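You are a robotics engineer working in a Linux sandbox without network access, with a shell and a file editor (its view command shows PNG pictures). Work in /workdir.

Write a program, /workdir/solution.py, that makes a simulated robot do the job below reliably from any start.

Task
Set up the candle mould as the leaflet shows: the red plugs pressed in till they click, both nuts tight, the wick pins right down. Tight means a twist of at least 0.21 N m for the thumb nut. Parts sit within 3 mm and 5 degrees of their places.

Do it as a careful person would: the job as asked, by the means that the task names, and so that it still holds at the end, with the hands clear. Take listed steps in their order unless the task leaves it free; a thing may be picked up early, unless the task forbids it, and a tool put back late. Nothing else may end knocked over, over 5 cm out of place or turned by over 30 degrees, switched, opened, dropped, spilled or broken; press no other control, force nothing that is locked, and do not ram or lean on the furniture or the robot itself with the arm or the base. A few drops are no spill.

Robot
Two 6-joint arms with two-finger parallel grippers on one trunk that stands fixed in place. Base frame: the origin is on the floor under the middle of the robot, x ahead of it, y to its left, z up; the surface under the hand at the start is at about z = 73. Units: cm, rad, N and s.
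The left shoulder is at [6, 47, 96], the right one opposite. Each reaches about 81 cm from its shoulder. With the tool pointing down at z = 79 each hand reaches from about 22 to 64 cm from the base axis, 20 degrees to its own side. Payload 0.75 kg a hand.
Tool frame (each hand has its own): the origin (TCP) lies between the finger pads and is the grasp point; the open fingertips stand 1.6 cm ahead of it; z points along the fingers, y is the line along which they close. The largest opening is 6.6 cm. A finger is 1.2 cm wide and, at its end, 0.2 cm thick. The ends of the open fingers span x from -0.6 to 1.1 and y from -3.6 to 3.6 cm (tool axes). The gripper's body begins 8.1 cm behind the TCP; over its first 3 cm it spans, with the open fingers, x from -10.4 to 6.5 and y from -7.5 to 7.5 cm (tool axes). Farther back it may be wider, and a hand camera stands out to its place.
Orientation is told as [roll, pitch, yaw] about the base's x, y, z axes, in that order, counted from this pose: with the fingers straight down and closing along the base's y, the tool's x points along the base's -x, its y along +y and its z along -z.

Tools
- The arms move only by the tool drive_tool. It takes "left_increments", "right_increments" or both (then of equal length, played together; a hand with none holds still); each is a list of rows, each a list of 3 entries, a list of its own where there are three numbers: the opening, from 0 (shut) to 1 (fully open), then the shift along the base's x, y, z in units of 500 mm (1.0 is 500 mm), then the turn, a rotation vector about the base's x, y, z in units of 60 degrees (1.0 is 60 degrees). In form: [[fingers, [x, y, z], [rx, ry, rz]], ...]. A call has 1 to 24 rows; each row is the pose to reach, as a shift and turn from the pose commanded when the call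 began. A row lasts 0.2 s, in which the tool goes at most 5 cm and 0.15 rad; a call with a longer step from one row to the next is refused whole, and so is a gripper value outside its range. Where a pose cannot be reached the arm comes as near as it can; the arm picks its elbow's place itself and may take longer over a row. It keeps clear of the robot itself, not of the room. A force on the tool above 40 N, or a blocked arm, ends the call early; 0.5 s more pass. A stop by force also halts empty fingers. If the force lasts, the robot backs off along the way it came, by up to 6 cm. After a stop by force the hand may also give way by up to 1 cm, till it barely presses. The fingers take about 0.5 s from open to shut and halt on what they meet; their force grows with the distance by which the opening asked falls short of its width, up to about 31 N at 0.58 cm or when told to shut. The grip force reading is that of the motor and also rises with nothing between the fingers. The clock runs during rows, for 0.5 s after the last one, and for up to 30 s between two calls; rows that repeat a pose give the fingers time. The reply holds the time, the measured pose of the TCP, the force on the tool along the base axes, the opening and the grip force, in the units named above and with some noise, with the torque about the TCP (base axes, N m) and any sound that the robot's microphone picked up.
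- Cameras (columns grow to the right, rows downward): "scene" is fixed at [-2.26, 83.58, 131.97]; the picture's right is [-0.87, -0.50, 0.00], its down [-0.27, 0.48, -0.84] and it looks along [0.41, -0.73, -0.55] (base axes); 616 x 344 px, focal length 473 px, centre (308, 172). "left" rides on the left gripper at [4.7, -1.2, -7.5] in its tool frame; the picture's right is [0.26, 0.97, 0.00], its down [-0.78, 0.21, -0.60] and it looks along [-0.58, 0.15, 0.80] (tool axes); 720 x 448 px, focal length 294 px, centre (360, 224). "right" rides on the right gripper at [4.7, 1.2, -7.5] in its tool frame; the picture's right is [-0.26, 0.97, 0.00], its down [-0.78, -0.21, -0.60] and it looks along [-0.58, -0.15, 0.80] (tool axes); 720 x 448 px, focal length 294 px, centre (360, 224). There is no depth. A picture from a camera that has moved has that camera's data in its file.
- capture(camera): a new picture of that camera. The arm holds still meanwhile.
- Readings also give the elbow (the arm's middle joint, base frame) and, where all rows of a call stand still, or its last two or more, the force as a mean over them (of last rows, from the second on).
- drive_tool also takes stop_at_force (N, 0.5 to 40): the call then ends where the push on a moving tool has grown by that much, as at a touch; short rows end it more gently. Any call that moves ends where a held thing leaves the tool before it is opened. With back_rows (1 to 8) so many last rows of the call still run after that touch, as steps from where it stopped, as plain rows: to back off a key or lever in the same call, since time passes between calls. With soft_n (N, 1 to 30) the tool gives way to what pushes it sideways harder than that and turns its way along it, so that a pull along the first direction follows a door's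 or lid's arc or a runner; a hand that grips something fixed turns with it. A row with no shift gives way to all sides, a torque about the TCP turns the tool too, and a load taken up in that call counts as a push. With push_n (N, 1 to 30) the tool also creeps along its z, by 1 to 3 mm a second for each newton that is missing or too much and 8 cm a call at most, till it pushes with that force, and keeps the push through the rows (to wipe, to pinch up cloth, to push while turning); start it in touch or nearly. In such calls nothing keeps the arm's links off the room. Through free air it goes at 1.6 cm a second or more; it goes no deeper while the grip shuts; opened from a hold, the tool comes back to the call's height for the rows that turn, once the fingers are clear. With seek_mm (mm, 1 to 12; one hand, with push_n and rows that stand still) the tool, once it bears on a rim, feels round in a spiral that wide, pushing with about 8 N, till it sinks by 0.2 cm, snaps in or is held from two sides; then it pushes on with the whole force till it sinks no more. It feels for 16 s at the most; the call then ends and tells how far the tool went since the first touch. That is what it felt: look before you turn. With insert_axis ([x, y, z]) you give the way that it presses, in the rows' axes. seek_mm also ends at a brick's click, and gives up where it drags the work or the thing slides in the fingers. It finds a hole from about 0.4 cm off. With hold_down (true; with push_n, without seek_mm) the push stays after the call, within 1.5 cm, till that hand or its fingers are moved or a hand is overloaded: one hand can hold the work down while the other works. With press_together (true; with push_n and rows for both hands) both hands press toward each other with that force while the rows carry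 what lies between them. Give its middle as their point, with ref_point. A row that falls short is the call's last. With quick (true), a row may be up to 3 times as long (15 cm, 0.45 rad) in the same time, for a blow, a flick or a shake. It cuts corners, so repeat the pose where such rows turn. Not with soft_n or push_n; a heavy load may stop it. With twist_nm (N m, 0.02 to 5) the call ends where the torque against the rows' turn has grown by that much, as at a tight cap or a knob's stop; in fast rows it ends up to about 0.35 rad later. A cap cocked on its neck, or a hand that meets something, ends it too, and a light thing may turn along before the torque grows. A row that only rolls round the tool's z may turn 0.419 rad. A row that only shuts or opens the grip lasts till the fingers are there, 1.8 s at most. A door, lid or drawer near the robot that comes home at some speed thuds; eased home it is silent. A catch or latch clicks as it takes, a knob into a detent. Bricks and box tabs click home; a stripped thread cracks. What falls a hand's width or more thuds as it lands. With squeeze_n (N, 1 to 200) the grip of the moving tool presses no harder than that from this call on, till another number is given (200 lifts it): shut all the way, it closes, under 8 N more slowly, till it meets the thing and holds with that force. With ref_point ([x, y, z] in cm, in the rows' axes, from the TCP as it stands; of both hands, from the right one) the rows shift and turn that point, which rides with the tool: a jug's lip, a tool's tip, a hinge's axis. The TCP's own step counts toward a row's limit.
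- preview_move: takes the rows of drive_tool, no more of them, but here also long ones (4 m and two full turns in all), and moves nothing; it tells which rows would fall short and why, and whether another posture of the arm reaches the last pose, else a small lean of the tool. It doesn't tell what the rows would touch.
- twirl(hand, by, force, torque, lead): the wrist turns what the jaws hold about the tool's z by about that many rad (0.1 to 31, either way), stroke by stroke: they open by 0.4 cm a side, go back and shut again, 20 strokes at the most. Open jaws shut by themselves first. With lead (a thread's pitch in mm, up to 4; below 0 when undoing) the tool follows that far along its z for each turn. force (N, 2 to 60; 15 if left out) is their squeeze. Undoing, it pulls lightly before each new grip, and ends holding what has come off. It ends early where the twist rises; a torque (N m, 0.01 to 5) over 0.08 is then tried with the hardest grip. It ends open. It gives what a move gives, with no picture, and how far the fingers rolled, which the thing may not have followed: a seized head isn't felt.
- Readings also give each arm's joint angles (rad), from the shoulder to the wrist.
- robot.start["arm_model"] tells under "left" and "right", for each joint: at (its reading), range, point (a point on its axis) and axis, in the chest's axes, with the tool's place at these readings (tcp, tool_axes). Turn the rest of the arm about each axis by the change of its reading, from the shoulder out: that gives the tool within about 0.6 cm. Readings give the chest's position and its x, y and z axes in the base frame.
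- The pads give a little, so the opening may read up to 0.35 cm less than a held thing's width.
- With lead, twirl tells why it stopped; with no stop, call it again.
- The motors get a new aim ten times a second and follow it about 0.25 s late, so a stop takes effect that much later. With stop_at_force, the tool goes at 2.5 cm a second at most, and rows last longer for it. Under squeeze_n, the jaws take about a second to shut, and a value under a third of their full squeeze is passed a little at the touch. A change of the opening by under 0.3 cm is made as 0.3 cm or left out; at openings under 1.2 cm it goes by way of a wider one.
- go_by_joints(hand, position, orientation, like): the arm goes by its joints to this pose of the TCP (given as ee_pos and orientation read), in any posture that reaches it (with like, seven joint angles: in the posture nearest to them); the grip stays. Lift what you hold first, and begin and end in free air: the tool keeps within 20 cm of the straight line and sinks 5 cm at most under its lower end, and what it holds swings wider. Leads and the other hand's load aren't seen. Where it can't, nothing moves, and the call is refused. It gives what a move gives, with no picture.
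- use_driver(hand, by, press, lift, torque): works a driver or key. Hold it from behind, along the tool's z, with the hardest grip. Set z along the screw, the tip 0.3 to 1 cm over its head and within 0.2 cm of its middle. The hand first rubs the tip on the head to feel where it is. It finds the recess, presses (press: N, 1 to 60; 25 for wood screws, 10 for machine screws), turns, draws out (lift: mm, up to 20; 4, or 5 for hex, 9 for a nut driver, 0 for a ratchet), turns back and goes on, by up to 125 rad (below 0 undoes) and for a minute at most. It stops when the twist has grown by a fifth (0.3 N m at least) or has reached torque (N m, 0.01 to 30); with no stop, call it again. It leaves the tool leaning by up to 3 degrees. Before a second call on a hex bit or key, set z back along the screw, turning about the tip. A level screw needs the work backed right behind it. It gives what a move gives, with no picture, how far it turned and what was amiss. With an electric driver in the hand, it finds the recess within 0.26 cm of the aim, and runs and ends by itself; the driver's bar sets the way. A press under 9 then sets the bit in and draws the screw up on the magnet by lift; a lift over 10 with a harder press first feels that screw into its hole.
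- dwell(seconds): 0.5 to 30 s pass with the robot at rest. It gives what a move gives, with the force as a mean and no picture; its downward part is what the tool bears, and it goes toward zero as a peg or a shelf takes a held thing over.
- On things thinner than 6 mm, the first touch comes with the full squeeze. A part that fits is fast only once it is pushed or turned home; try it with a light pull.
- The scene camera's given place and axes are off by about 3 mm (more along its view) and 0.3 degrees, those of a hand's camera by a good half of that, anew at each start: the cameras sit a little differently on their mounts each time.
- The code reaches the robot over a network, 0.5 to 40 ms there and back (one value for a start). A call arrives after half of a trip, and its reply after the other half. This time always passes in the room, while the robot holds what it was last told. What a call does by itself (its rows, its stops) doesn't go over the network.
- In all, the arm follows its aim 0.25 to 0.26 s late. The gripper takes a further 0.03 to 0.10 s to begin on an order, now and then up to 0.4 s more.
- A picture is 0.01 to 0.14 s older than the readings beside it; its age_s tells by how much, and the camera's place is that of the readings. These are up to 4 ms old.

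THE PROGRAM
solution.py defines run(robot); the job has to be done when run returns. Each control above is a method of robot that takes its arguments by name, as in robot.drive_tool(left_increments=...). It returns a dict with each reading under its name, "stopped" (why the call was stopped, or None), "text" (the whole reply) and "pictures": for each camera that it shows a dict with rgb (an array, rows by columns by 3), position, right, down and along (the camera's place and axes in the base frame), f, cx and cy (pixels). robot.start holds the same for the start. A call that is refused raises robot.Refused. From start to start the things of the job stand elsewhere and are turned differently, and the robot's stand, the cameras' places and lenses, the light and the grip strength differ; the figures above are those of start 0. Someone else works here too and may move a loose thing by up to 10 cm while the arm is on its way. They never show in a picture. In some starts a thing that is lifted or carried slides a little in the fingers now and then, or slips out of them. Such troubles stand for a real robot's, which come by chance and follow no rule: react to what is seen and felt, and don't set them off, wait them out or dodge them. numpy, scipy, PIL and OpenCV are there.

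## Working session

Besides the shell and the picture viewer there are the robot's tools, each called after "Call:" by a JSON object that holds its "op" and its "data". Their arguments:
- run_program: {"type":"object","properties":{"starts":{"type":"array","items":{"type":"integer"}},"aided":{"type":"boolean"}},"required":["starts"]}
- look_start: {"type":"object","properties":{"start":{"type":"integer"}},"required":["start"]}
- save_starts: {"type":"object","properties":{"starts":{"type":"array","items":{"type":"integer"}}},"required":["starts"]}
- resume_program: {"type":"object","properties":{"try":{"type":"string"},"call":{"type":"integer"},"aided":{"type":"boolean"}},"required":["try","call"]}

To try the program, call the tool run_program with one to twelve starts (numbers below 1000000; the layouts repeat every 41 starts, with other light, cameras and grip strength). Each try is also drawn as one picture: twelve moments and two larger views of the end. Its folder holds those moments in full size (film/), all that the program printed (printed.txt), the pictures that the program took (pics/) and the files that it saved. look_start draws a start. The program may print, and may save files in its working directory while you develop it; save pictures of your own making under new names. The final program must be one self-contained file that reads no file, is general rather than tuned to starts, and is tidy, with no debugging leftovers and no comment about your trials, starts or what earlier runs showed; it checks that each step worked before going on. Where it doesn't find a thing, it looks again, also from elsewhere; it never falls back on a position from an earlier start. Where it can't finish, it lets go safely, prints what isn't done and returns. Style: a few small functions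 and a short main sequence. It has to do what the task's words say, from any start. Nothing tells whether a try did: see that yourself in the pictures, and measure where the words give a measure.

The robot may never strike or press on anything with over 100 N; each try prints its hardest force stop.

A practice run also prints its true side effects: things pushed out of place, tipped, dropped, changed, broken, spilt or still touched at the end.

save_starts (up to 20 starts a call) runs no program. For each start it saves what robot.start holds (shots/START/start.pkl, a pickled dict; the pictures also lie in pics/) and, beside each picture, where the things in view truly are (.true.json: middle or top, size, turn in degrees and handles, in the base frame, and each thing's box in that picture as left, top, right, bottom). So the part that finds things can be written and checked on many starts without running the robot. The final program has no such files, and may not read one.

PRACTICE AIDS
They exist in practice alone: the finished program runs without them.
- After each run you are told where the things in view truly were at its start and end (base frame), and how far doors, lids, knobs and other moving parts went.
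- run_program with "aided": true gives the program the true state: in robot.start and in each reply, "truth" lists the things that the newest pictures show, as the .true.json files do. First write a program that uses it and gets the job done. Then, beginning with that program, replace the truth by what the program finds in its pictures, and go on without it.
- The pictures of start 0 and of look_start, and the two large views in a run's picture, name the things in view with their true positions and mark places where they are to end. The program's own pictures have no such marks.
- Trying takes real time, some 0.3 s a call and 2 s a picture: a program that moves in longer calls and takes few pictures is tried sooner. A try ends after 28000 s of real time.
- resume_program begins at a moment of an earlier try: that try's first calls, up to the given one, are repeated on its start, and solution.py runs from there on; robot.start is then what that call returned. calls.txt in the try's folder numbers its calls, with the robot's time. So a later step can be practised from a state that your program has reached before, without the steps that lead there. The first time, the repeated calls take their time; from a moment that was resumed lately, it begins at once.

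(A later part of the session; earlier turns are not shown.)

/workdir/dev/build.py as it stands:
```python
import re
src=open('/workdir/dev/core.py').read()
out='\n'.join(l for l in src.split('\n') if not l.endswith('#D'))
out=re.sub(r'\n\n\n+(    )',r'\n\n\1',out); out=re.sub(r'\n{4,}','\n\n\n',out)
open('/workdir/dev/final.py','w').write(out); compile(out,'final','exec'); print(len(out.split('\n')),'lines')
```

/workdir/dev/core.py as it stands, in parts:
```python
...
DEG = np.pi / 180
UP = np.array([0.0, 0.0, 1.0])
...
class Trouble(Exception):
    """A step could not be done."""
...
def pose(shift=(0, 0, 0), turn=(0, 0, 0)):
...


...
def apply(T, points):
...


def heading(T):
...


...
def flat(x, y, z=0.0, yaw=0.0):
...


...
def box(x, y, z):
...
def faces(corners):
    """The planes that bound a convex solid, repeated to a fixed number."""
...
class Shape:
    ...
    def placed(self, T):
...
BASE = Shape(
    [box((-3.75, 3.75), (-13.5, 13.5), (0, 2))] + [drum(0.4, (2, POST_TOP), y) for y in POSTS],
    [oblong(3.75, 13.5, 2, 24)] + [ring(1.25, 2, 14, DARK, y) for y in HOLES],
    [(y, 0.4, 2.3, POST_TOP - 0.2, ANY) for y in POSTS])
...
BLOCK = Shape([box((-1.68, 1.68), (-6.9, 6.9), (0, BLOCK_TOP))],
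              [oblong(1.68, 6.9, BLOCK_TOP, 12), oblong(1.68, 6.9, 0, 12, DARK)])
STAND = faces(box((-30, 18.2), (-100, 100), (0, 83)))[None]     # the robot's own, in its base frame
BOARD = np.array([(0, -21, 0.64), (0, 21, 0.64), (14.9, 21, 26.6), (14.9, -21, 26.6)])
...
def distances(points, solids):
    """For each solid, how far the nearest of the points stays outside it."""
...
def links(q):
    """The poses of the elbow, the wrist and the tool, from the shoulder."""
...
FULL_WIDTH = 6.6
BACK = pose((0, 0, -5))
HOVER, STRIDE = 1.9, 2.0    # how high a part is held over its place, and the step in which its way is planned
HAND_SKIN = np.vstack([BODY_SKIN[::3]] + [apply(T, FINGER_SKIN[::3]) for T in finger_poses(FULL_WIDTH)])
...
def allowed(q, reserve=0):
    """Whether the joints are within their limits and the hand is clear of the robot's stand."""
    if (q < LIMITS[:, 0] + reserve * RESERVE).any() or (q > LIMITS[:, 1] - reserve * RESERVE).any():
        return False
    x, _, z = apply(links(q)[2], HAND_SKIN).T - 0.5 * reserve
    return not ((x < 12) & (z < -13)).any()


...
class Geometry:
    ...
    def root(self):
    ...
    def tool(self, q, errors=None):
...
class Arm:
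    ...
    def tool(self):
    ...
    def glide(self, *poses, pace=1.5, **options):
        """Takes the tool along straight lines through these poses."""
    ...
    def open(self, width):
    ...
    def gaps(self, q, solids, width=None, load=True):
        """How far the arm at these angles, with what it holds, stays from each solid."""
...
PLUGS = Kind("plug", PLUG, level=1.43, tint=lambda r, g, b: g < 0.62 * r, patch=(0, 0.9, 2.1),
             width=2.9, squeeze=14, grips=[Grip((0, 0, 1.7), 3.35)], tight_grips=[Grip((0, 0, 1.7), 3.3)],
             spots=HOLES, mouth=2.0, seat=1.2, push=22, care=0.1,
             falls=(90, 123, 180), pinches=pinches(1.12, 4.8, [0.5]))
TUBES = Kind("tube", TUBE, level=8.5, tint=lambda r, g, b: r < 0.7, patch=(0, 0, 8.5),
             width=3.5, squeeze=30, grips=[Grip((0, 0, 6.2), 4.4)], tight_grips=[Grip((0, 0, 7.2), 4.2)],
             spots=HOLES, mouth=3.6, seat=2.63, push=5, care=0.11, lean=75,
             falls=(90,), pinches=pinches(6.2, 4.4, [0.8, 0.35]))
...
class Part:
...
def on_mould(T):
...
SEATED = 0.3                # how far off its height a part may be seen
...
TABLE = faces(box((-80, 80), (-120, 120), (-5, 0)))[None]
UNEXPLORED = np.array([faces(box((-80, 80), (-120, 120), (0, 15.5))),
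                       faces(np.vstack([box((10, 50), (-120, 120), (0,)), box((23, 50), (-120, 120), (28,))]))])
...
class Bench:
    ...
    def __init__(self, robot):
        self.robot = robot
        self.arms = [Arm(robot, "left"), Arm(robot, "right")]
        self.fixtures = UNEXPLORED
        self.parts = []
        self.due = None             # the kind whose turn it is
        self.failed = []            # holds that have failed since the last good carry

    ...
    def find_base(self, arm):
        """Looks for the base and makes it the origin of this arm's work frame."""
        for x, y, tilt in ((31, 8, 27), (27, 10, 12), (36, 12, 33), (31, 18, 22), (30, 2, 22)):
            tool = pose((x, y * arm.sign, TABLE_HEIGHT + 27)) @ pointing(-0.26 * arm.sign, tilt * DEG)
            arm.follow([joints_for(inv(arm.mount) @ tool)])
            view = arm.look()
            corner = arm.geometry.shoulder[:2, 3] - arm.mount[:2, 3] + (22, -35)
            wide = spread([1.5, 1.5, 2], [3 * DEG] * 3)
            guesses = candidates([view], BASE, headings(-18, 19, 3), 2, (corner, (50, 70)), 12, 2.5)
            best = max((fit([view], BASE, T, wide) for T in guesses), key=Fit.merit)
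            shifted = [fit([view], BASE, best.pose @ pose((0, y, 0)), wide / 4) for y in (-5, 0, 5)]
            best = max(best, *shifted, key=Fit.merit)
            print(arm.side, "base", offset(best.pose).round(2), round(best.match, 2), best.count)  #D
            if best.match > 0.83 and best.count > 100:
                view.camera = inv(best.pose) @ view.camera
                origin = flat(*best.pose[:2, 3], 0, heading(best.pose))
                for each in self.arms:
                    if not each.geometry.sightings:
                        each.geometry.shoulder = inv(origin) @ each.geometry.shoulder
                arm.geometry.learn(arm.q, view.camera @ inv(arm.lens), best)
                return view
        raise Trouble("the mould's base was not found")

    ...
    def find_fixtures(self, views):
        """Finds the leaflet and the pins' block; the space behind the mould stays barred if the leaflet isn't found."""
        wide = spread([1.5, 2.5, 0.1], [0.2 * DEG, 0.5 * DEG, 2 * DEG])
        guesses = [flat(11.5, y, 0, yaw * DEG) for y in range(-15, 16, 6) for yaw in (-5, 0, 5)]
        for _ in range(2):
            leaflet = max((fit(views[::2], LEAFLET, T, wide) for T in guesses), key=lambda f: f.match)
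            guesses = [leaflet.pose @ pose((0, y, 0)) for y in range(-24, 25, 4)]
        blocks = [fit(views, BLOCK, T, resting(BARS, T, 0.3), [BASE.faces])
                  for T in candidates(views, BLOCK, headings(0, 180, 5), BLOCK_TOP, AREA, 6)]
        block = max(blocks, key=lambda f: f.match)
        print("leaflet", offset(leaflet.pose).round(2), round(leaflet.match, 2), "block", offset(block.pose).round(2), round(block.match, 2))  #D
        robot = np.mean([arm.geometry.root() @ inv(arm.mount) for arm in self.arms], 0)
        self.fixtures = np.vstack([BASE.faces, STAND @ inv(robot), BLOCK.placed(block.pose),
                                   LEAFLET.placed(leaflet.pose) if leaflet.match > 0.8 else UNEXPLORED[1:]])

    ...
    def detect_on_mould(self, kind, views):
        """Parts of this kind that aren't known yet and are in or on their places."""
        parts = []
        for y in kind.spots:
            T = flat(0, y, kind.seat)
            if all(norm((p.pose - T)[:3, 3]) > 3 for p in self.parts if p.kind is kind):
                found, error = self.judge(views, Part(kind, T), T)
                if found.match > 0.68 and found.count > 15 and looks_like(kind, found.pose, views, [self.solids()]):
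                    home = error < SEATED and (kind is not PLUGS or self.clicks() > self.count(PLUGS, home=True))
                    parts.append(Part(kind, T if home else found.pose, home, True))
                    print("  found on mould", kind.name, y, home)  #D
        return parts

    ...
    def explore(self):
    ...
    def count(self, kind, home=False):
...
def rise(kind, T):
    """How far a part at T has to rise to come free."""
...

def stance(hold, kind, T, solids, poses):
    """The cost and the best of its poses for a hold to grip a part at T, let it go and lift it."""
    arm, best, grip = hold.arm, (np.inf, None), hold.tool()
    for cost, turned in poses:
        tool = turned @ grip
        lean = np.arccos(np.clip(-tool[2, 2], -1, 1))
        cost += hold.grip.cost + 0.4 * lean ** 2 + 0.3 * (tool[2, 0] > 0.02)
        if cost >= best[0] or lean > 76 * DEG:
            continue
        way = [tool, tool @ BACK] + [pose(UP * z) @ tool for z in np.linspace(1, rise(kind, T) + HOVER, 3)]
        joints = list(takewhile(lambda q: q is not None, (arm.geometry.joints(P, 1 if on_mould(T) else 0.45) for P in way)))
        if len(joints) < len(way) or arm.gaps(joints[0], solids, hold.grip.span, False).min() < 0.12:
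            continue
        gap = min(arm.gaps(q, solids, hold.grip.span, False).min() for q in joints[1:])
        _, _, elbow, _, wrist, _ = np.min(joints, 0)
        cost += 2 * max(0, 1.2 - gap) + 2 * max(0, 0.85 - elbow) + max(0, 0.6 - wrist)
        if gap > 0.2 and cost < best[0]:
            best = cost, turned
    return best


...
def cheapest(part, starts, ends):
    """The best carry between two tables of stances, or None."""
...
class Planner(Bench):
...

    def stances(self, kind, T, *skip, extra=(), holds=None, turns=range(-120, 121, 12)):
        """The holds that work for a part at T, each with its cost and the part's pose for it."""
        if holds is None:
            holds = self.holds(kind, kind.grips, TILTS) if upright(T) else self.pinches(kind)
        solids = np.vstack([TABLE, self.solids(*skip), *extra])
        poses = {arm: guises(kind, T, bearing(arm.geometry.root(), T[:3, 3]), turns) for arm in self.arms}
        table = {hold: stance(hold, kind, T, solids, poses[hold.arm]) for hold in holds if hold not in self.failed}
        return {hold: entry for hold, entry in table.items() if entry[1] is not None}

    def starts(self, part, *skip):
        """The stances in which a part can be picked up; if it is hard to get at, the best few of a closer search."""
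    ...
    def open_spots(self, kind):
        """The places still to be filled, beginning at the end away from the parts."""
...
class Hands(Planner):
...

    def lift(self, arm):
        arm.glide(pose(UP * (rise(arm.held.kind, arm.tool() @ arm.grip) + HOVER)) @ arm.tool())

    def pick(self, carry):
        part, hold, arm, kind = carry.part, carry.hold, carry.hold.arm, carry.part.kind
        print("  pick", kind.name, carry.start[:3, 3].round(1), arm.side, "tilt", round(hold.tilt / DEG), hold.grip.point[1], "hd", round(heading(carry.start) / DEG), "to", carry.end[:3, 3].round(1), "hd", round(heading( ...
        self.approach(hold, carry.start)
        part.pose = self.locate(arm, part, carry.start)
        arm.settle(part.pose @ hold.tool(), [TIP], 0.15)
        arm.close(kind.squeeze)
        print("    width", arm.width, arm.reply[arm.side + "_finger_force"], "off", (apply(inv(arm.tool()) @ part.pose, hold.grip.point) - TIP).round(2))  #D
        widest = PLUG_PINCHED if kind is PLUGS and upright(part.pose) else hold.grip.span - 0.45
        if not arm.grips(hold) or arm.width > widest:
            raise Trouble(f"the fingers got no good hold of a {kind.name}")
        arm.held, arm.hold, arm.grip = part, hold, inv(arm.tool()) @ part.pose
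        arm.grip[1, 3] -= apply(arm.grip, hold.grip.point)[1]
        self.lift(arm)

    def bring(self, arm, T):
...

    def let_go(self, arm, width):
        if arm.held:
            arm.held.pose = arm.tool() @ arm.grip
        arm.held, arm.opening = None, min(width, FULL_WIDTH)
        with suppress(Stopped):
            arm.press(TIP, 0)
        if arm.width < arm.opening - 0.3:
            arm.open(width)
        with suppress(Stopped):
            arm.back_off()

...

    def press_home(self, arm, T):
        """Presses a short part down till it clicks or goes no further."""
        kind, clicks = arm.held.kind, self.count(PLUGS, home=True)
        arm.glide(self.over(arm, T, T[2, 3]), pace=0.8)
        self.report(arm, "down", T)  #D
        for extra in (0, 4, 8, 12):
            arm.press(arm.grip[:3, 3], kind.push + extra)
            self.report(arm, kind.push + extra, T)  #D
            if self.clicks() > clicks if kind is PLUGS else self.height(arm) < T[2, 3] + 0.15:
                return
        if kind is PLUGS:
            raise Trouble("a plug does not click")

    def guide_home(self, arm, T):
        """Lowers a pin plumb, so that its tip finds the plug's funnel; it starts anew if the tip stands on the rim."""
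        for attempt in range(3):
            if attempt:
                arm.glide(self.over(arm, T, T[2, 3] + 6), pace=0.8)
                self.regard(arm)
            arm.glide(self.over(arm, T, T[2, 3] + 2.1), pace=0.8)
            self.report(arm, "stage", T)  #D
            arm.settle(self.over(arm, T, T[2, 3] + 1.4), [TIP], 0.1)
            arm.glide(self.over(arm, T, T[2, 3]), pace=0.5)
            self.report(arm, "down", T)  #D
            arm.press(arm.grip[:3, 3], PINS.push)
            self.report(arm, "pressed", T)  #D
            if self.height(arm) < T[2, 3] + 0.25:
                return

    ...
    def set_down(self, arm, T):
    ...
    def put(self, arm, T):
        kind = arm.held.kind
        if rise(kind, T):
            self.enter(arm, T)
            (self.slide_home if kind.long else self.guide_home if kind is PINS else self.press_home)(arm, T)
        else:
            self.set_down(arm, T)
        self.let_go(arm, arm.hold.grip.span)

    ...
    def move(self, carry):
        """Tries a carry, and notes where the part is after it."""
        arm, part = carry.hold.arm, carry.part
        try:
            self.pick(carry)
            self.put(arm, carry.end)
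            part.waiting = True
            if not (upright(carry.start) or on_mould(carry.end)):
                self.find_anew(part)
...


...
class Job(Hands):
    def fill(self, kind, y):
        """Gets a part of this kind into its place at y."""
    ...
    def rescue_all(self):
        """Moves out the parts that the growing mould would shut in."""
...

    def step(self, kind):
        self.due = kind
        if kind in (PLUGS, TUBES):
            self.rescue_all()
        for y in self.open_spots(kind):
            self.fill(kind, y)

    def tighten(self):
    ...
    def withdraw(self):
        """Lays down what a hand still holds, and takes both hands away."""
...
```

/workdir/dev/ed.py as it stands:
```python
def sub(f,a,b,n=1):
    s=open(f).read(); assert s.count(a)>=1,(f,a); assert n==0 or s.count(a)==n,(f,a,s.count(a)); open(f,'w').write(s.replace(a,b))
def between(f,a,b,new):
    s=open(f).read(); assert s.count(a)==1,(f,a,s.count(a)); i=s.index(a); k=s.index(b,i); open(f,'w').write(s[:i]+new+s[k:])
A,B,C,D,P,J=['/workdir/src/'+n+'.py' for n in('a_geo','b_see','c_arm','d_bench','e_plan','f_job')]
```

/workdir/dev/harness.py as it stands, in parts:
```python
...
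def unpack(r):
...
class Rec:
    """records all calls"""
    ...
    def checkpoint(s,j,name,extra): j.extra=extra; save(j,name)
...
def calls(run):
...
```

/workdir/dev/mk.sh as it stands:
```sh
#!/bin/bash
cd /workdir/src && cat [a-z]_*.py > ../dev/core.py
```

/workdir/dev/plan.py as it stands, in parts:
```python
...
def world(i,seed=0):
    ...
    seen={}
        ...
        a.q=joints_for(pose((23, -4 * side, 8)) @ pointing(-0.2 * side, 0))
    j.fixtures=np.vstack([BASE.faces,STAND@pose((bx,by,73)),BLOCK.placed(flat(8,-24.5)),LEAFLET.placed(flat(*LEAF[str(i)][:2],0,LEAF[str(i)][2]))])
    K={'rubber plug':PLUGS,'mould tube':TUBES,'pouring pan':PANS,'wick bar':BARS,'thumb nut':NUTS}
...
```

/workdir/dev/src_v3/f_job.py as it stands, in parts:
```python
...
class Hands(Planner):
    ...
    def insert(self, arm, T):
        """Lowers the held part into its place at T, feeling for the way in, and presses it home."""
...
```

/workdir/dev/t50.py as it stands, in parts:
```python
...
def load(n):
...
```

```bash
cd /workdir/dev; cp core.py core_031b.py; python - <<'EOF'
from ed import *
sub(A,'STAND = faces(box((-30, 18.2), (-100, 100), (0, 83)))[None]     # the robot\'s own, in its base frame',
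      'STAND = faces(box((-30, 18.2), (-100, 100), (77, 83)))[None]    # the robot\'s own slab, in its base frame')
sub(C,'''    x, _, z = apply(links(q)[2], HAND_SKIN).T - 0.5 * reserve
    return not ((x < 12) & (z < -13)).any()''','''    x, _, z = apply(links(q)[2], HAND_SKIN).T
    return (np.maximum(x - 12, abs(z + 16) - 3) >= 0.5 * reserve).all()''')
sub(D,'''        self.fixtures = UNEXPLORED
''','''        self.fixtures = UNEXPLORED
        self.stand = None
''')
sub(D,'''        robot = np.mean([arm.geometry.root() @ inv(arm.mount) for arm in self.arms], 0)
        self.fixtures = np.vstack([BASE.faces, STAND @ inv(robot), BLOCK.placed(block.pose),''',
'''        self.stand = STAND @ inv(np.mean([arm.geometry.root() @ inv(arm.mount) for arm in self.arms], 0))
        self.fixtures = np.vstack([BASE.faces, self.stand, BLOCK.placed(block.pose),''')
sub(D,'''                    home = error < SEATED and (kind is not PLUGS or self.clicks() > self.count(PLUGS, home=True))
                    parts.append(Part(kind, T if home else found.pose, home, True))
                    print("  found on mould", kind.name, y, home)  #D''','''                    parts.append(Part(kind, T if error < SEATED else found.pose, error < SEATED, True))
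                    print("  found on mould", kind.name, y, error < SEATED)  #D''')
between(J,'    def lift(self, arm):','        part, hold, arm, kind = carry.part','''    def lift(self, arm):
        """Raises the held part clear of its place, and draws it out if the robot's stand overhangs it."""
        kind, T = arm.held.kind, arm.tool() @ arm.grip
        lifts = [pose((out, 0, rise(kind, T) + HOVER)) for out in range(4)]
        clear = (lift for lift in lifts if distances(apply(lift @ T, kind.skin), self.stand)[0] > 0.3)
        arm.glide(next(clear, lifts[-1]) @ arm.tool())

    def grasp(self, carry):
''')
sub(J,'''        arm.grip[1, 3] -= apply(arm.grip, hold.grip.point)[1]
        self.lift(arm)
''','''        arm.grip[1, 3] -= apply(arm.grip, hold.grip.point)[1]
''')
sub(J,'''            self.pick(carry)
''','''            self.grasp(carry)
            self.lift(arm)
''')
sub(J,'''    def let_go(self, arm, width):''','''    def room(self, hold):
        """How wide the fingers can open where they are, so as to come well clear of the held part."""
        arm, span, solids = hold.arm, hold.grip.span, np.vstack([TABLE, self.solids()])
        floor = np.minimum(arm.gaps(arm.q, solids, span, False) - 0.05, 0.35)
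        widths = np.minimum(span + np.array([1.4, 0.9, 0.45]), FULL_WIDTH)
        return next((float(width) for width in widths if (arm.gaps(arm.q, solids, width, False) > floor).all()), span)

    def let_go(self, arm, width):''')
sub(J,'''            self.set_down(arm, T)
        self.let_go(arm, arm.hold.grip.span)''','''            self.set_down(arm, T)
        self.let_go(arm, self.room(arm.hold))''')
sub(J,'''    def press_home(self, arm, T):
        """Presses a short part down till it clicks or goes no further."""
        kind, clicks = arm.held.kind, self.count(PLUGS, home=True)''','''    def press_home(self, arm, T, extras=(0, 4, 8, 12)):
        """Presses a short part down, with more and more force, till it clicks or goes no further."""
        kind, snaps = arm.held.kind, arm.heard.count("snap")''')
sub(J,'        for extra in (0, 4, 8, 12):\n','        for extra in extras:\n')
sub(J,'if self.clicks() > clicks if kind is PLUGS','if arm.heard.count("snap") > snaps if kind is PLUGS')
sub(J,'''    def guide_home(self, arm, T):''','''    def press_again(self, part):
        """Grips a plug that sits in its hole, and presses it once more."""
        seat, stances = part.pose, self.starts(part)
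        carry = cheapest(part, stances, stances)
        if carry:
            with suppress(Trouble):
                self.grasp(carry)
                self.press_home(carry.hold.arm, part.pose, (0, 5))
            self.let_go(carry.hold.arm, self.room(carry.hold))
            part.pose = seat

    def guide_home(self, arm, T):''')
sub(J,'''    def step(self, kind):
        self.due = kind
        if kind in (PLUGS, TUBES):
            self.rescue_all()
        for y in self.open_spots(kind):
            self.fill(kind, y)
''','''    def secure(self, y):
        """Presses the plugs again, the nearest to y first, while fewer have clicked than sit in their holes."""
        plugs = sorted((p for p in self.parts if p.kind is PLUGS and p.home), key=lambda p: abs(p.pose[1, 3] - y))
        for part in 2 * plugs:
            if self.clicks() < len(plugs):
                self.press_again(part)
        if self.clicks() < len(plugs):
            raise Trouble("a plug does not stay in")

    def step(self, kind):
        self.due = kind
        if kind in (PLUGS, TUBES):
            self.rescue_all()
        for y in self.open_spots(kind):
            self.fill(kind, y)
            if kind is PLUGS:
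                self.secure(y)
''')
EOF
bash mk.sh; python build.py; python lint.py; sed -i 's/j.fixtures=np.vstack(\[BASE.faces,STAND@pose((bx,by,73))/j.stand=STAND@pose((bx,by,73)); j.secure=lambda y:0; j.fixtures=np.vstack([BASE.faces,j.stand/' plan.py; cat > t51.py <<'EOF'
from plan import *
for seed in (0,1,2):
  for x in (19.5,18.5,17.8,17.2):
    j,b=world(34,seed)
    p=[p for p in j.parts if p.kind is PLUGS][-1]; p.pose=flat(x-40.2,20.9)
    for o in list(j.parts):
        if o is not p and norm((o.pose-p.pose)[:2,3])<6: j.parts.remove(o)
    st=j.starts(p)
    print(seed,x,[(h.arm.side[0],round(h.tilt/DEG),round(heading(T)/DEG),round(c,1)) for h,(c,T) in st.items()])
EOF
python t51.py
```

```text
1923 lines
once: ['__post_init__']
low_route long 34
toward long 29
long lines []
['    def open(self, width):', '            print(f"Trying again, since {trouble}.")', '        print("The candle mould is set up.")', '        print(f"Not done: {trouble}. Still to be put in place: {\', \'.join(left) or \'nothing\'}.")']
0 19.5 [('l', -30, 3, np.float64(1.9)), ('l', 20, -177, np.float64(2.6)), ('l', 28, -177, np.float64(2.2)), ('l', 35, -177, np.float64(2.2)), ('l', 42, -177, np.float64(2.2))]
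0 18.5 []
0 17.8 []
0 17.2 []
1 19.5 [('l', -30, 3, np.float64(1.9)), ('l', 20, -177, np.float64(2.6)), ('l', 28, -177, np.float64(2.2)), ('l', 35, -177, np.float64(2.2)), ('l', 42, -177, np.float64(2.2))]
1 18.5 []
1 17.8 []
1 17.2 []
2 19.5 [('l', -30, 3, np.float64(1.9)), ('l', 20, -177, np.float64(2.6)), ('l', 28, -177, np.float64(2.2)), ('l', 35, -177, np.float64(2.2)), ('l', 42, -177, np.float64(2.2))]
2 18.5 []
2 17.8 []
2 17.2 []
```

```bash
cd /workdir/dev; python - <<'EOF'
from ed import *
between(J,'    def lift(self, arm):','    def grasp(self','''    def lift(self, arm):
        arm.glide(pose(self.hoist(arm.held.kind, arm.tool() @ arm.grip)) @ arm.tool())

''')
sub(P,'''def stance(hold, kind, T, solids, poses):
    """The cost and the best of its poses for a hold to grip a part at T, let it go and lift it."""''','''def stance(hold, poses, hoist, solids):
    """The cost and the best of these poses of a part for a hold to grip it, let it go and lift it."""''')
sub(P,'''        way = [tool, tool @ BACK] + [pose(UP * z) @ tool for z in np.linspace(1, rise(kind, T) + HOVER, 3)]
        joints = list(takewhile(lambda q: q is not None, (arm.geometry.joints(P, 1 if on_mould(T) else 0.45) for P in way)))
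''','''        way = [tool, tool @ BACK] + [pose(shift) @ tool for shift in np.linspace(hoist / hoist[2], hoist, 3)]
        reserve = 1 if on_mould(turned) else 0.45
        joints = list(takewhile(lambda q: q is not None, (arm.geometry.joints(P, reserve) for P in way)))
''')
sub(P,'''        table = {hold: stance(hold, kind, T, solids, poses[hold.arm]) for hold in holds if hold not in self.failed}''',
'''        hoist = self.hoist(kind, T)
        table = {hold: stance(hold, poses[hold.arm], hoist, solids) for hold in holds if hold not in self.failed}''')
sub(P,'''    def stances(self, kind, T, *skip''','''    def hoist(self, kind, T):
        """The shift that takes a part at T clear of its place: up, and out if the robot's stand overhangs it."""
        shifts = [np.array([out, 0, rise(kind, T) + HOVER]) for out in range(5)]
        return next((s for s in shifts if distances(apply(T, kind.skin) + s, self.stand)[0] > 0.6), shifts[-1])

    def stances(self, kind, T, *skip''')
EOF
bash mk.sh; python build.py; python lint.py; python t51.py
```

```text
1926 lines
once: ['__post_init__']
low_route long 34
toward long 29
long lines []
['    def open(self, width):', '            print(f"Trying again, since {trouble}.")', '        print("The candle mould is set up.")', '        print(f"Not done: {trouble}. Still to be put in place: {\', \'.join(left) or \'nothing\'}.")']
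0 19.5 [('l', -30, -9, np.float64(1.2)), ('l', 20, -177, np.float64(1.6)), ('l', 28, -177, np.float64(1.3)), ('l', 35, -177, np.float64(1.3)), ('l', 42, -177, np.float64(1.4))]
0 18.5 [('l', -30, 1, np.float64(1.6)), ('l', 35, -179, np.float64(2.0)), ('l', 42, -179, np.float64(1.9))]
0 17.8 [('l', -45, -1, np.float64(2.0)), ('l', -40, -1, np.float64(2.0))]
0 17.2 []
1 19.5 [('l', -30, -9, np.float64(1.2)), ('l', 20, -177, np.float64(1.6)), ('l', 28, -177, np.float64(1.3)), ('l', 35, -177, np.float64(1.3)), ('l', 42, -177, np.float64(1.4))]
1 18.5 [('l', -30, 1, np.float64(1.6)), ('l', 35, -179, np.float64(2.0)), ('l', 42, -179, np.float64(1.9))]
1 17.8 [('l', -45, -1, np.float64(2.0)), ('l', -40, -1, np.float64(2.0))]
1 17.2 []
2 19.5 [('l', -30, -9, np.float64(1.2)), ('l', 20, -177, np.float64(1.6)), ('l', 28, -177, np.float64(1.3)), ('l', 35, -177, np.float64(1.3)), ('l', 42, -177, np.float64(1.4))]
2 18.5 [('l', -30, 1, np.float64(1.6)), ('l', 35, -179, np.float64(2.0)), ('l', 42, -179, np.float64(1.9))]
2 17.8 [('l', -45, -1, np.float64(2.0)), ('l', -40, -1, np.float64(2.0))]
2 17.2 []
```

```bash
cd /workdir/dev; tail -3 ../runs/031_start157/calls.txt; cat > sol_157.py <<'EOF'
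import os
for v in ('OMP_NUM_THREADS','OPENBLAS_NUM_THREADS'): os.environ[v]='1'
import sys; sys.path.insert(0,'/workdir/dev')
import core, traceback
from harness import *
cv2.setNumThreads(1)
def run(robot):
    r=Rec(robot); so=sys.stdout; sys.stdout=open('log.txt','w',buffering=1)
    r.start=unpack(pickle.load(open('/workdir/runs/032_start157/calls.pkl','rb'))[2])
    try:
        job=core.Job(r); job.due=core.PLUGS; job.arms[0].heard='snap snap snap'
        job.explore(); job.step(core.PLUGS); r.checkpoint(job,'plug',None)
        job.arms[0].heard+='pop'
        try: job.secure(7.5)
        except core.Trouble as e: print('expected',e,job.clicks(),[a.heard for a in job.arms])
        job.withdraw()
    except Exception: print('CRASH',traceback.format_exc()[-700:])
    finally:
        sys.stdout=so
        print(''.join(l for l in open('log.txt') if not l.startswith((' ','=','left','right','leaflet'))))
EOF
cp sol_157.py ../solution.py; (timeout 1500 python plan.py "range(41)" 1 > plan_new.txt 2>&1 &)
```

```text
254 571.5 s capture
255 600.5 s drive_tool
256 601.2 s drive_tool
```

Call:
{"op": "resume_program", "data": {"try": "031_start157", "call": 256, "aided": true}}

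```text
start 157: the program ran to its end; ended at 636 s after 14 calls; force stops 0; side effects: none; picture: runs/036_start157/film.png
truly, at the start (base frame, cm): pouring pan middle [24.7, 7.9, 73.7], turned -91.0 degrees; wick bar middle [34.7, 3.7, 73.6], turned -87.0 degrees; mould tube middle [31.3, -31.7, 77.2], turned -7.0 degrees; wick pin middle [48.2, -14.5, 80.0], turned -90.0 degrees; mould tube middle [33.1, -20.4, 77.2], turned -77.0 degrees; wick pin middle [48.2, -17.9, 80.0], turned -90.0 degrees; mould tube middle [55.1, -28.3, 77.2], turned 58.0 degrees; wick pin middle [48.2, -21.3, 80.0], turned -90.0 degrees; mould tube middle [39.2, -19.2, 77.2], turned -126.0 degrees; wick pin middle [48.2, -24.7, 80.0], turned -90.0 degrees; rubber plug middle [24.0, 26.9, 74.2], turned -76.0 degrees; rubber plug middle [32.2, 32.4, 74.2], turned -92.0 degrees; rubber plug middle [40.4, 25.7, 74.2], turned -85.0 degrees; thumb nut middle [38.4, 32.3, 73.7], turned 126.0 degrees; thumb nut middle [46.6, 23.2, 73.7], turned -96.0 degrees; mould leaflet middle [60.8, 2.1, 86.3], turned -89.0 degrees
truly, at the end (base frame, cm): pouring pan middle [24.7, 7.9, 73.7], turned -91.0 degrees; wick bar middle [34.7, 3.7, 73.6], turned -87.0 degrees; mould tube middle [31.3, -31.7, 77.2], turned -7.0 degrees; wick pin middle [48.2, -14.5, 80.0], turned -90.0 degrees; mould tube middle [33.1, -20.4, 77.2], turned -77.0 degrees; wick pin middle [48.2, -17.9, 80.0], turned -90.0 degrees; mould tube middle [55.1, -28.3, 77.2], turned 58.0 degrees; wick pin middle [48.2, -21.3, 80.0], turned -90.0 degrees; mould tube middle [39.2, -19.2, 77.2], turned -126.0 degrees; wick pin middle [48.2, -24.7, 80.0], turned -90.0 degrees; rubber plug middle [40.2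, 7.5, 75.4], turned -150.0 degrees; rubber plug middle [40.2, 2.5, 75.4], turned -116.0 degrees; rubber plug middle [40.2, -2.5, 75.4], turned -100.0 degrees; thumb nut middle [38.4, 32.3, 73.7], turned 126.0 degrees; thumb nut middle [46.6, 23.2, 73.7], turned -96.0 degrees; beeswax tealight middle [32.7, -44.5, 73.8], turned -90.0 degrees
CRASH Traceback (most recent call last):
core.Trouble: the mould's base was not found
```

```bash
cd /workdir/dev; cp final.py ../solution.py; cat ../runs/036_start157/log.txt; python t47.py 036_start157 1 15; cat plan_new.txt | cut -c1-400
```

```text
left base [39.07  4.44 -0.31 -0.04  0.05  0.04] 0.74 140
left base [39.16  4.58 -0.34 -0.04  0.04  0.04] 0.76 128
left base [ 53.75 -10.99   0.79   0.    -0.02   0.09] 0.52 166
left base [39.63  4.36  0.18 -0.04  0.04  0.04] 0.77 168
left base [38.89  4.5  -0.57 -0.04  0.05  0.04] 0.81 171
CRASH Traceback (most recent call last):
  File "solution.py", line 12, in run
    job.explore(); job.step(core.PLUGS); r.checkpoint(job,'plug',None)
    ~~~~~~~~~~~^^
  File "/workdir/dev/core.py", line 1143, in explore
    views = self.survey()
  File "/workdir/dev/core.py", line 1067, in survey
    taken = [self.find_base(arm)] + self.tour(arm, SURVEY * mirror(arm))
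             ~~~~~~~~~~~~~~^^^^^
  File "/workdir/dev/core.py", line 1058, in find_base
    raise Trouble("the mould's base was not found")
core.Trouble: the mould's base was not found

1 go_by_joints left    [36.83, 19.55, 101.12] [-1.5, 2.0, -0.9] 6.6 0.1 [] 
2 drive_tool left 15 (6.6, [-8.24, 23.87, 2.48])  [28.91, 42.93, 103.96] [0.9, -0.1, 0.3] 6.6 0.2 [] 
3 go_by_joints left    [28.89, 42.94, 103.95] [1.2, -1.9, 0.3] 6.6 0.1 [] 
4 drive_tool left 17 (6.6, [-2.09, -26.19, -4.89])  [28.86, 42.95, 103.92] [1.2, -0.8, 0.9] 6.6 0.0 [] 
5 drive_tool left 18 (6.6, [2.18, -35.57, -3.4])  [31.0, 7.93, 100.11] [0.8, 1.6, 0.6] 6.6 0.1 [] 
6 capture right    None None None None [] 
7 drive_tool left 5 (6.6, [-3.81, 2.38, 0.68])  [27.02, 10.02, 100.01] [-0.1, -0.2, -1.8] 6.6 0.1 [] 
8 capture right    None None None None [] 
9 drive_tool left 6 (6.6, [8.96, 2.26, -0.26])  [35.92, 11.92, 100.07] [1.1, -1.7, 0.1] 6.6 0.1 [] 
10 capture right    None None None None [] 
11 drive_tool left 6 (6.6, [-5.11, 6.02, -0.47])  [30.9, 17.96, 100.06] [0.9, -2.0, 0.2] 6.6 0.1 [] 
12 capture right    None None None None [] 
13 drive_tool left 13 (6.6, [-1.12, -16.51, 0.11])  [30.02, 2.1, 99.88] [0.0, 3.3, -0.6] 6.6 0.1 [] 
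14 capture right    None None None None [] 
   (made up tube )
  screw left 10 285.0 {('l', 10): 285.0, ('l', 20): 285.0, ('l', 28): 285.0, ('l', 35): 255.0}
  screw right 42 135.0 {('l', 28): 75.0, ('l', 35): 105.0, ('l', 42): 105.0, ('r', 20): 90.0, ('r', 28): 120.0, ('r', 35): 120.0, ('r', 42): 135.0}
0 (50, 10) 59s baL10s-2->-10,0(1.8) plL20(0.5) plL10(0.4) plL0(0.4) plL35(1.2) tuL20(0.7) tuR50(1.4) tuR50(1.6) tuR35(1.4) paL10(0.1) baL42s-11(4.2) nuL35(0.8) nuL0(0.0) [l10:277] [r42:127] piR42(2.4) piL35(0.8) piR66(1.9) piR50(1.4) piR66(1.9)
  screw left 42 135.0 {('l', 20): 90.0, ('l', 28): 120.0, ('l', 35): 120.0, ('l', 42): 135.0, ('r', 28): 75.0, ('r', 35): 105.0, ('r', 42): 105.0}
  screw right 10 285.0 {('r', 10): 285.0, ('r', 20): 285.0, ('r', 28): 285.0, ('r', 35): 255.0}
1 (50, -10) 53s tuR28->-10,8(0.5) plR42(1.2) plR20(0.6) plL10->-12,14(0.3) plR10(0.9) plL10->-12,14(0.0) plR28(1.0) tuR20(0.1) tuR10(0.1) tuR0(0.3) tuR0(0.4) paR20(0.1) baR42s-2(0.6) nuL20->-14,10(0.6) nuR10(0.1) nuL20(0.3) [l42:127] [r10:277] piR28(0.8) piR28(0.6) piR20(0.6) piR10(0.4)
  screw left 10 255.0 {('l', 10): 255.0, ('l', 20): 210.0, ('l', 28): 195.0, ('l', 35): 195.0, ('r', 28): 60.0, ('r', 35): 90.0, ('r', 42): 105.0}
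  screw right 10 285.0 {('r', 10): 285.0, ('r', 20): 285.0, ('r', 28): 285.0, ('r', 35): 270.0}
2 (45, -5) 22s plL42(1.0) plR10(0.0) plL35(1.3) plL42(1.4) tuR20(0.5) tuR10(0.7) tuR10(0.1) tuR0(0.4) paR10(0.1) baR42s-5(1.4) nuL10->-11,4(0.5) nuR20(0.3) nuL10(0.2) [l10:247] [r10:277] piR35(0.8) piR20(0.7) piR20(0.6) piR10(0.3)
  screw left 10 285.0 {('l', 10): 285.0, ('l', 20): 285.0, ('l', 28): 240.0, ('l', 35): 225.0, ('r', 20): 75.0, ('r', 28): 105.0, ('r', 35): 120.0, ('r', 42): 135.0}
  screw right 10 285.0 {('l', 42): 30.0, ('r', 10): 285.0, ('r', 20): 285.0, ('r', 28): 285.0, ('r', 35): 285.0}
3 (40, -5) 40s nuL0T->-13,19(1.8) plL35(0.9) plL20(0.6) plL35(1.7) plL28(2.0) tuR10(1.2) tuR10(0.4) tuR0(0.1) tuR0(0.2) paL0s-11(2.0) baR42s-8->-11,1(3.8) baR0(0.4) nuL42(1.4) nuL0(0.1) [l10:277] [r10:277] piR28(0.7) piR20(0.6) piR10(0.5) piR0(0.1)
  screw left 10 285.0 {('l', 10): 285.0, ('l', 20): 270.0, ('l', 28): 240.0, ('l', 35): 225.0}
  screw right 20 150.0 {('l', 35): 45.0, ('l', 42): 75.0, ('r', 10): 120.0, ('r', 20): 150.0, ('r', 28): 150.0, ('r', 35): 165.0, ('r', 42): 165.0}
4 (50, 5) 38s tuL35->-13,-15(0.5) tuL66->-19,-17(3.2) baL10->-13,2(0.1) plL28(0.8) plL20(0.8) plL10(0.7) plL35(1.3) tuL35(1.2) tuL20(1.0) tuL28(0.6) tuR20(1.0) paL28(0.4) baL20(0.3) nuL42(1.2) nuL20(0.5) [l10:277] [r20:142] piR66(1.9) piR50(1.3) piR42(1.2) piR35(1.1)
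  screw left 10 240.0 {('l', 10): 240.0, ('l', 20): 210.0, ('l', 28): 195.0, ('l', 35): 195.0}
  screw right 10 240.0 {('r', 10): 240.0, ('r', 20): 210.0, ('r', 28): 195.0, ('r', 35): 195.0}
5 (50, 0) 48s tuR66->-13,-17(3.5) tuR10->-17,-21(0.1) nuL45T->-13,24(2.3) plL35(1.0) plL28(0.8) plR42(1.1) plL42(1.3) tuR42(1.0) tuR28(0.7) tuR20(0.5) tuR10(0.5) paL35(0.6) baL42s-11->-11,4(4.1) baR35(0.6) nuL10->-15,0(0.4) nuR10(0.1) nuL10(0.0) [l10:232] [r10:232] piR50(1.3) piR42(1.2) piR35(0.8) piR28(0.6)
  screw left 20 150.0 {('l', 10): 120.0, ('l', 20): 150.0, ('l', 28): 150.0, ('l', 35): 165.0, ('l', 42): 165.0, ('r', 20): 105.0, ('r', 28): 120.0, ('r', 35): 135.0, ('r', 42): 135.0}
  screw right 10 285.0 {('r', 10): 285.0, ('r', 20): 285.0, ('r', 28): 285.0, ('r', 35): 285.0}
6 (45, -10) 25s plR35(1.0) plR35(1.0) plR0(0.5) plL42(1.3) tuR10(0.4) tuR10(0.3) tuR0(0.2) tuR0(0.4) paR10s11(2.0) baR0(0.0) nuL20->-10,9(0.3) nuR10(0.2) nuL10(0.4) [l20:142] [r10:277] piR28(0.6) piR20(0.6) piR10(0.5) piR0(0.2)
  screw left 10 285.0 {('l', 10): 285.0, ('l', 20): 270.0, ('l', 28): 240.0, ('l', 35): 225.0}
  screw right 20 150.0 {('l', 35): 45.0, ('l', 42): 75.0, ('r', 10): 120.0, ('r', 20): 150.0, ('r', 28): 150.0, ('r', 35): 165.0, ('r', 42): 165.0}
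7 (50, 5) 31s tuL35->-11,-20(0.6) plL28(0.7) plL20(0.4) plL10(0.6) plL42(1.2) tuL35(1.0) tuR42(1.0) tuR28(1.1) tuR66->-15,5(2.2) tuR28(0.6) paL28(0.2) baR42s-8(2.5) nuL42(0.8) nuL0(0.0) [l10:277] [r20:142] piR66(2.0) piR50(1.3) piR42(1.2) piR35(1.2)
  screw left 10 285.0 {('l', 10): 285.0, ('l', 20): 285.0, ('l', 28): 255.0, ('l', 35): 225.0, ('r', 42): 60.0}
  screw right 10 285.0 {('l', 42): 60.0, ('r', 10): 285.0, ('r', 20): 285.0, ('r', 28): 255.0, ('r', 35): 225.0}
8 (45, 0) 36s nuL10T->-11,14(1.6) tuR20->-17,14(0.5) plL28(0.7) plL20(0.7) plL10(0.5) plL35(1.5) tuR28(0.7) tuL10(0.2) tuR10(0.3) tuR0(0.4) paR20(1.6) baR35s-2(0.7) nuR28(0.3) nuL0(0.1) [l10:277] [r10:277] piR42(1.1) piR35(0.8) piR20(0.7) piR20(0.5)
  screw left 10 285.0 {('l', 10): 285.0, ('l', 20): 285.0, ('l', 28): 285.0, ('l', 35): 285.0}
  screw right 20 150.0 {('l', 20): 105.0, ('l', 28): 120.0, ('l', 35): 135.0, ('l', 42): 135.0, ('r', 10): 120.0, ('r', 20): 150.0, ('r', 28): 150.0, ('r', 35): 165.0, ('r', 42): 165.0}
9 (45, 10) 26s nuL0->-11,19(0.9) plL20(0.8) plL0(0.1) plL0(0.1) plL35(1.5) tuL10(0.5) tuR42(1.0) tuL35(1.0) tuR20(0.8) paL10(0.0) baR42s-8->-11,-10(2.5) baL10(0.0) nuL35(0.7) nuL0(0.0) [l10:277] [r20:142] piR66(1.9) piR58(1.5) piR42(1.1) piR28(1.1)
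  screw left 10 285.0 {('l', 10): 285.0, ('l', 20): 285.0, ('l', 28): 240.0, ('l', 35): 225.0, ('r', 20): 75.0, ('r', 28): 105.0, ('r', 35): 120.0, ('r', 42): 135.0}
  screw right 10 285.0 {('l', 42): 30.0, ('r', 10): 285.0, ('r', 20): 285.0, ('r', 28): 285.0}
10 (40, -5) 36s plL35(0.9) plL28(0.8) plL10(0.3) plL28(2.1) tuR10(0.4) tuR0(0.7) tuR0(0.1) tuR0(0.5) paL0s-11(2.0) baR42s-11->-10,-16(4.5) baR0s-2(0.3) nuL42(1.4) nuL0(0.1) [l10:277] [r10:277] piR28(0.7) piR20(0.6) piR10(0.5) piR0(0.1)
  screw left 10 285.0 {('l', 10): 285.0, ('l', 20): 285.0, ('l', 28): 240.0, ('l', 35): 225.0, ('r', 42): 60.0}
  screw right 10 285.0 {('l', 42): 60.0, ('r', 10): 285.0, ('r', 20): 285.0, ('r', 28): 255.0, ('r', 35): 225.0}
11 (45, 0) 29s baL0->-10,7(0.0) plL28(0.7) plL20(0.9) plL10(0.5) plL42(1.2) tuR35(0.8) tuR20(0.7) tuR10(1.3) tuR0(0.4) paL20(0.3) baL42s-5(1.4) nuL42(1.2) nuL10(0.1) [l10:277] [r10:277] piR42(1.2) piR35(0.8) piR20(0.7) piR20(0.4)
  screw left 42 135.0 {('l', 20): 75.0, ('l', 28): 105.0, ('l', 35): 120.0, ('l', 42): 135.0}
  screw right 10 195.0 {('r', 10): 195.0, ('r', 20): 180.0, ('r', 28): 180.0, ('r', 35): 180.0}
12 (55, -5) 33s tuR66->-10,-20(1.7) plL10->-10,15(0.0) plR35(0.9) plL10->-10,15(0.0) plR35(0.8) plL42(2.3) plL42(2.0) baR10->-10,3(0.0) tuR35(1.0) tuR28(0.7) tuR20(0.7) tuR20(0.9) paR35(0.7) baR42(2.2) nuR20(0.1) nuL35(0.5) [l42:127] [r10:187] piR50(1.3) piR42(1.0) piR35(0.7) piR35(1.1)
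  screw left 10 285.0 {('l', 10): 285.0, ('l', 20): 285.0, ('l', 28): 255.0, ('l', 35): 225.0, ('r', 42): 60.0}
  screw right 10 285.0 {('l', 42): 60.0, ('r', 10): 285.0, ('r', 20): 285.0, ('r', 28): 240.0, ('r', 35): 225.0}
13 (45, 0) 23s plL28(0.8) plL20(0.3) plL10(0.9) plR42(1.3) tuR35(0.9) tuR20(0.8) tuR20(0.2) tuR0(0.4) paR20s-2(1.3) baL42s-5(1.6) nuL42(1.1) nuL0(0.0) [l10:277] [r10:277] piR42(1.3) piR35(0.9) piR20(0.7) piR20(0.4)
  screw left 20 150.0 {('l', 10): 120.0, ('l', 20): 150.0, ('l', 28): 150.0, ('l', 35): 165.0, ('l', 42): 165.0, ('r', 35): 45.0, ('r', 42): 75.0}
  screw right 10 285.0 {('r', 10): 285.0, ('r', 20): 270.0, ('r', 28): 240.0, ('r', 35): 225.0}
14 (50, -5) 28s nuR35->-19,3(1.2) plR42(1.3) plL42(1.2) plL42(1.2) plL42(1.3) tuR28(0.8) tuR20(0.6) tuR10(0.3) tuR10(2.2) paR28(0.2) baR28(0.2) nuR0(0.0) nuL20(0.3) [l20:142] [r10:277] piR42(1.1) piR35(0.7) piR28(0.6) piR20(0.5)
  screw left 10 285.0 {('l', 10): 285.0, ('l', 20): 285.0, ('l', 28): 285.0, ('l', 35): 285.0, ('r', 35): 75.0, ('r', 42): 90.0}
  screw right 10 285.0 {('l', 35): 75.0, ('l', 42): 90.0, ('r', 10): 285.0, ('r', 20): 285.0, ('r', 28): 285.0, ('r', 35): 285.0}
15 (40, 0) 27s nuL0->-13,17(1.0) plL28(0.7) plL10(0.3) plL0(1.3) plL35(2.0) tuR28(0.4) tuR10(0.4) tuR0(0.2) tuR0(0.2) paL10s-11(2.0) baL42s-5(1.9) nuL35(1.0) nuL10(0.2) [l10:277] [r10:277] piR35(0.8) piR28(0.7) piR20(0.6) piR10(0.1)
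  screw right 28 135.0 {('l', 28): 60.0, ('l', 35): 90.0, ('l', 42): 105.0, ('r', 20): 105.0, ('r', 28): 135.0, ('r', 35): 135.0, ('r', 42): 135.0}
  screw right 10 285.0 {('r', 10): 285.0, ('r', 20): 285.0, ('r', 28): 285.0, ('r', 35): 285.0}
16 (50, -15) 45s plR28(0.8) plR0(0.2) plR42(1.2) plR28(0.3) tuR10(0.5) tuR10(0.3) tuR10(0.3) tuR0(0.5) paR0(0.0) baL42s-8->-14,15(2.4) baR0(0.0) nuL20->-14,15(0.3) nuR0(0.0) nuL35(0.5) [r28:127] [r10:277] piR28(0.6) piR20(0.6) piR28(0.5) piR0(0.3)
```

```bash
cd /workdir/dev; sed 's/best.match > 0.83/best.match > 0.72/' core.py > core_t.py; sed -i 's/^import core, traceback/import core_t as core, traceback; sys.modules["core"]=core/' sol_157.py; cp sol_157.py ../solution.py; grep -c FAIL plan_new.txt; grep -v screw plan_new.txt | grep -c '!'
```

```text
0
0
```

Call:
{"op": "resume_program", "data": {"try": "031_start157", "call": 256, "aided": true}}

```text
start 157: the program ran to its end; ended at 679 s after 39 calls; force stops 0; side effects: none; picture: runs/037_start157/film.png
truly, at the start (base frame, cm): pouring pan middle [24.7, 7.9, 73.7], turned -91.0 degrees; wick bar middle [34.7, 3.7, 73.6], turned -87.0 degrees; mould tube middle [31.3, -31.7, 77.2], turned -7.0 degrees; wick pin middle [48.2, -14.5, 80.0], turned -90.0 degrees; mould tube middle [33.1, -20.4, 77.2], turned -77.0 degrees; wick pin middle [48.2, -17.9, 80.0], turned -90.0 degrees; mould tube middle [55.1, -28.3, 77.2], turned 58.0 degrees; wick pin middle [48.2, -21.3, 80.0], turned -90.0 degrees; mould tube middle [39.2, -19.2, 77.2], turned -126.0 degrees; wick pin middle [48.2, -24.7, 80.0], turned -90.0 degrees; rubber plug middle [24.0, 26.9, 74.2], turned -76.0 degrees; rubber plug middle [32.2, 32.4, 74.2], turned -92.0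 degrees; rubber plug middle [40.4, 25.7, 74.2], turned -85.0 degrees; thumb nut middle [38.4, 32.3, 73.7], turned 126.0 degrees; thumb nut middle [46.6, 23.2, 73.7], turned -96.0 degrees; mould leaflet middle [60.8, 2.1, 86.3], turned -89.0 degrees
truly, at the end (base frame, cm): pouring pan middle [24.7, 7.9, 73.7], turned -91.0 degrees; wick bar middle [34.7, 3.7, 73.6], turned -87.0 degrees; mould tube middle [31.3, -31.7, 77.2], turned -7.0 degrees; wick pin middle [48.2, -14.5, 80.0], turned -90.0 degrees; mould tube middle [33.1, -20.4, 77.2], turned -77.0 degrees; wick pin middle [48.2, -17.9, 80.0], turned -90.0 degrees; mould tube middle [55.1, -28.3, 77.2], turned 58.0 degrees; wick pin middle [48.2, -21.3, 80.0], turned -90.0 degrees; mould tube middle [39.2, -19.2, 77.2], turned -126.0 degrees; wick pin middle [48.2, -24.7, 80.0], turned -90.0 degrees; rubber plug middle [40.2, 7.5, 75.4], turned -150.0 degrees; rubber plug middle [40.2, 2.5, 75.4], turned -116.0 degrees; rubber plug middle [40.2, -2.5, 75.4], turned -100.0 degrees; thumb nut middle [38.4, 32.3, 73.7], turned 126.0 degrees; thumb nut middle [46.6, 23.2, 73.7], turned -96.0 degrees; mould leaflet middle [60.8, 2.1, 86.3], turned -89.0 degrees
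CRASH Traceback (most recent call last):
core_t.Trouble: the mould's base was not found
```

```bash
cd /workdir/dev; cp final.py ../solution.py; cat ../runs/037_start157/log.txt; python sheet.py 037_start157 290 400 480; ls ../runs/037_start157/pics | tail
```

```text
left base [39.05  4.48 -0.29 -0.04  0.05  0.04] 0.76 140
left tips [-0.24  0.03  0.08] 0.94
right base [ 1.41  1.37  0.6   0.   -0.02 -0.01] 0.68 147
right base [ 2.65  1.38 -1.77  0.    0.   -0.03] 0.73 99
right base [ 17.63 -11.08  -0.06  -0.02   0.09  -0.04] 0.48 157
right base [ 0.65  0.28  1.7  -0.05  0.01 -0.05] 0.69 150
right base [ 1.5   1.36  0.45  0.01 -0.03 -0.03] 0.72 170
CRASH Traceback (most recent call last):
  File "solution.py", line 12, in run
    job.explore(); job.step(core.PLUGS); r.checkpoint(job,'plug',None)
    ~~~~~~~~~~~^^
  File "/workdir/dev/core_t.py", line 1143, in explore
    views = self.survey()
  File "/workdir/dev/core_t.py", line 1067, in survey
    taken = [self.find_base(arm)] + self.tour(arm, SURVEY * mirror(arm))
             ~~~~~~~~~~~~~~^^^^^
  File "/workdir/dev/core_t.py", line 1058, in find_base
    raise Trouble("the mould's base was not found")
core_t.Trouble: the mould's base was not found

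331_right.json
331_right.png
333_right.json
333_right.png
336_right.json
336_right.png
338_right.json
338_right.png
340_right.json
340_right.png
```

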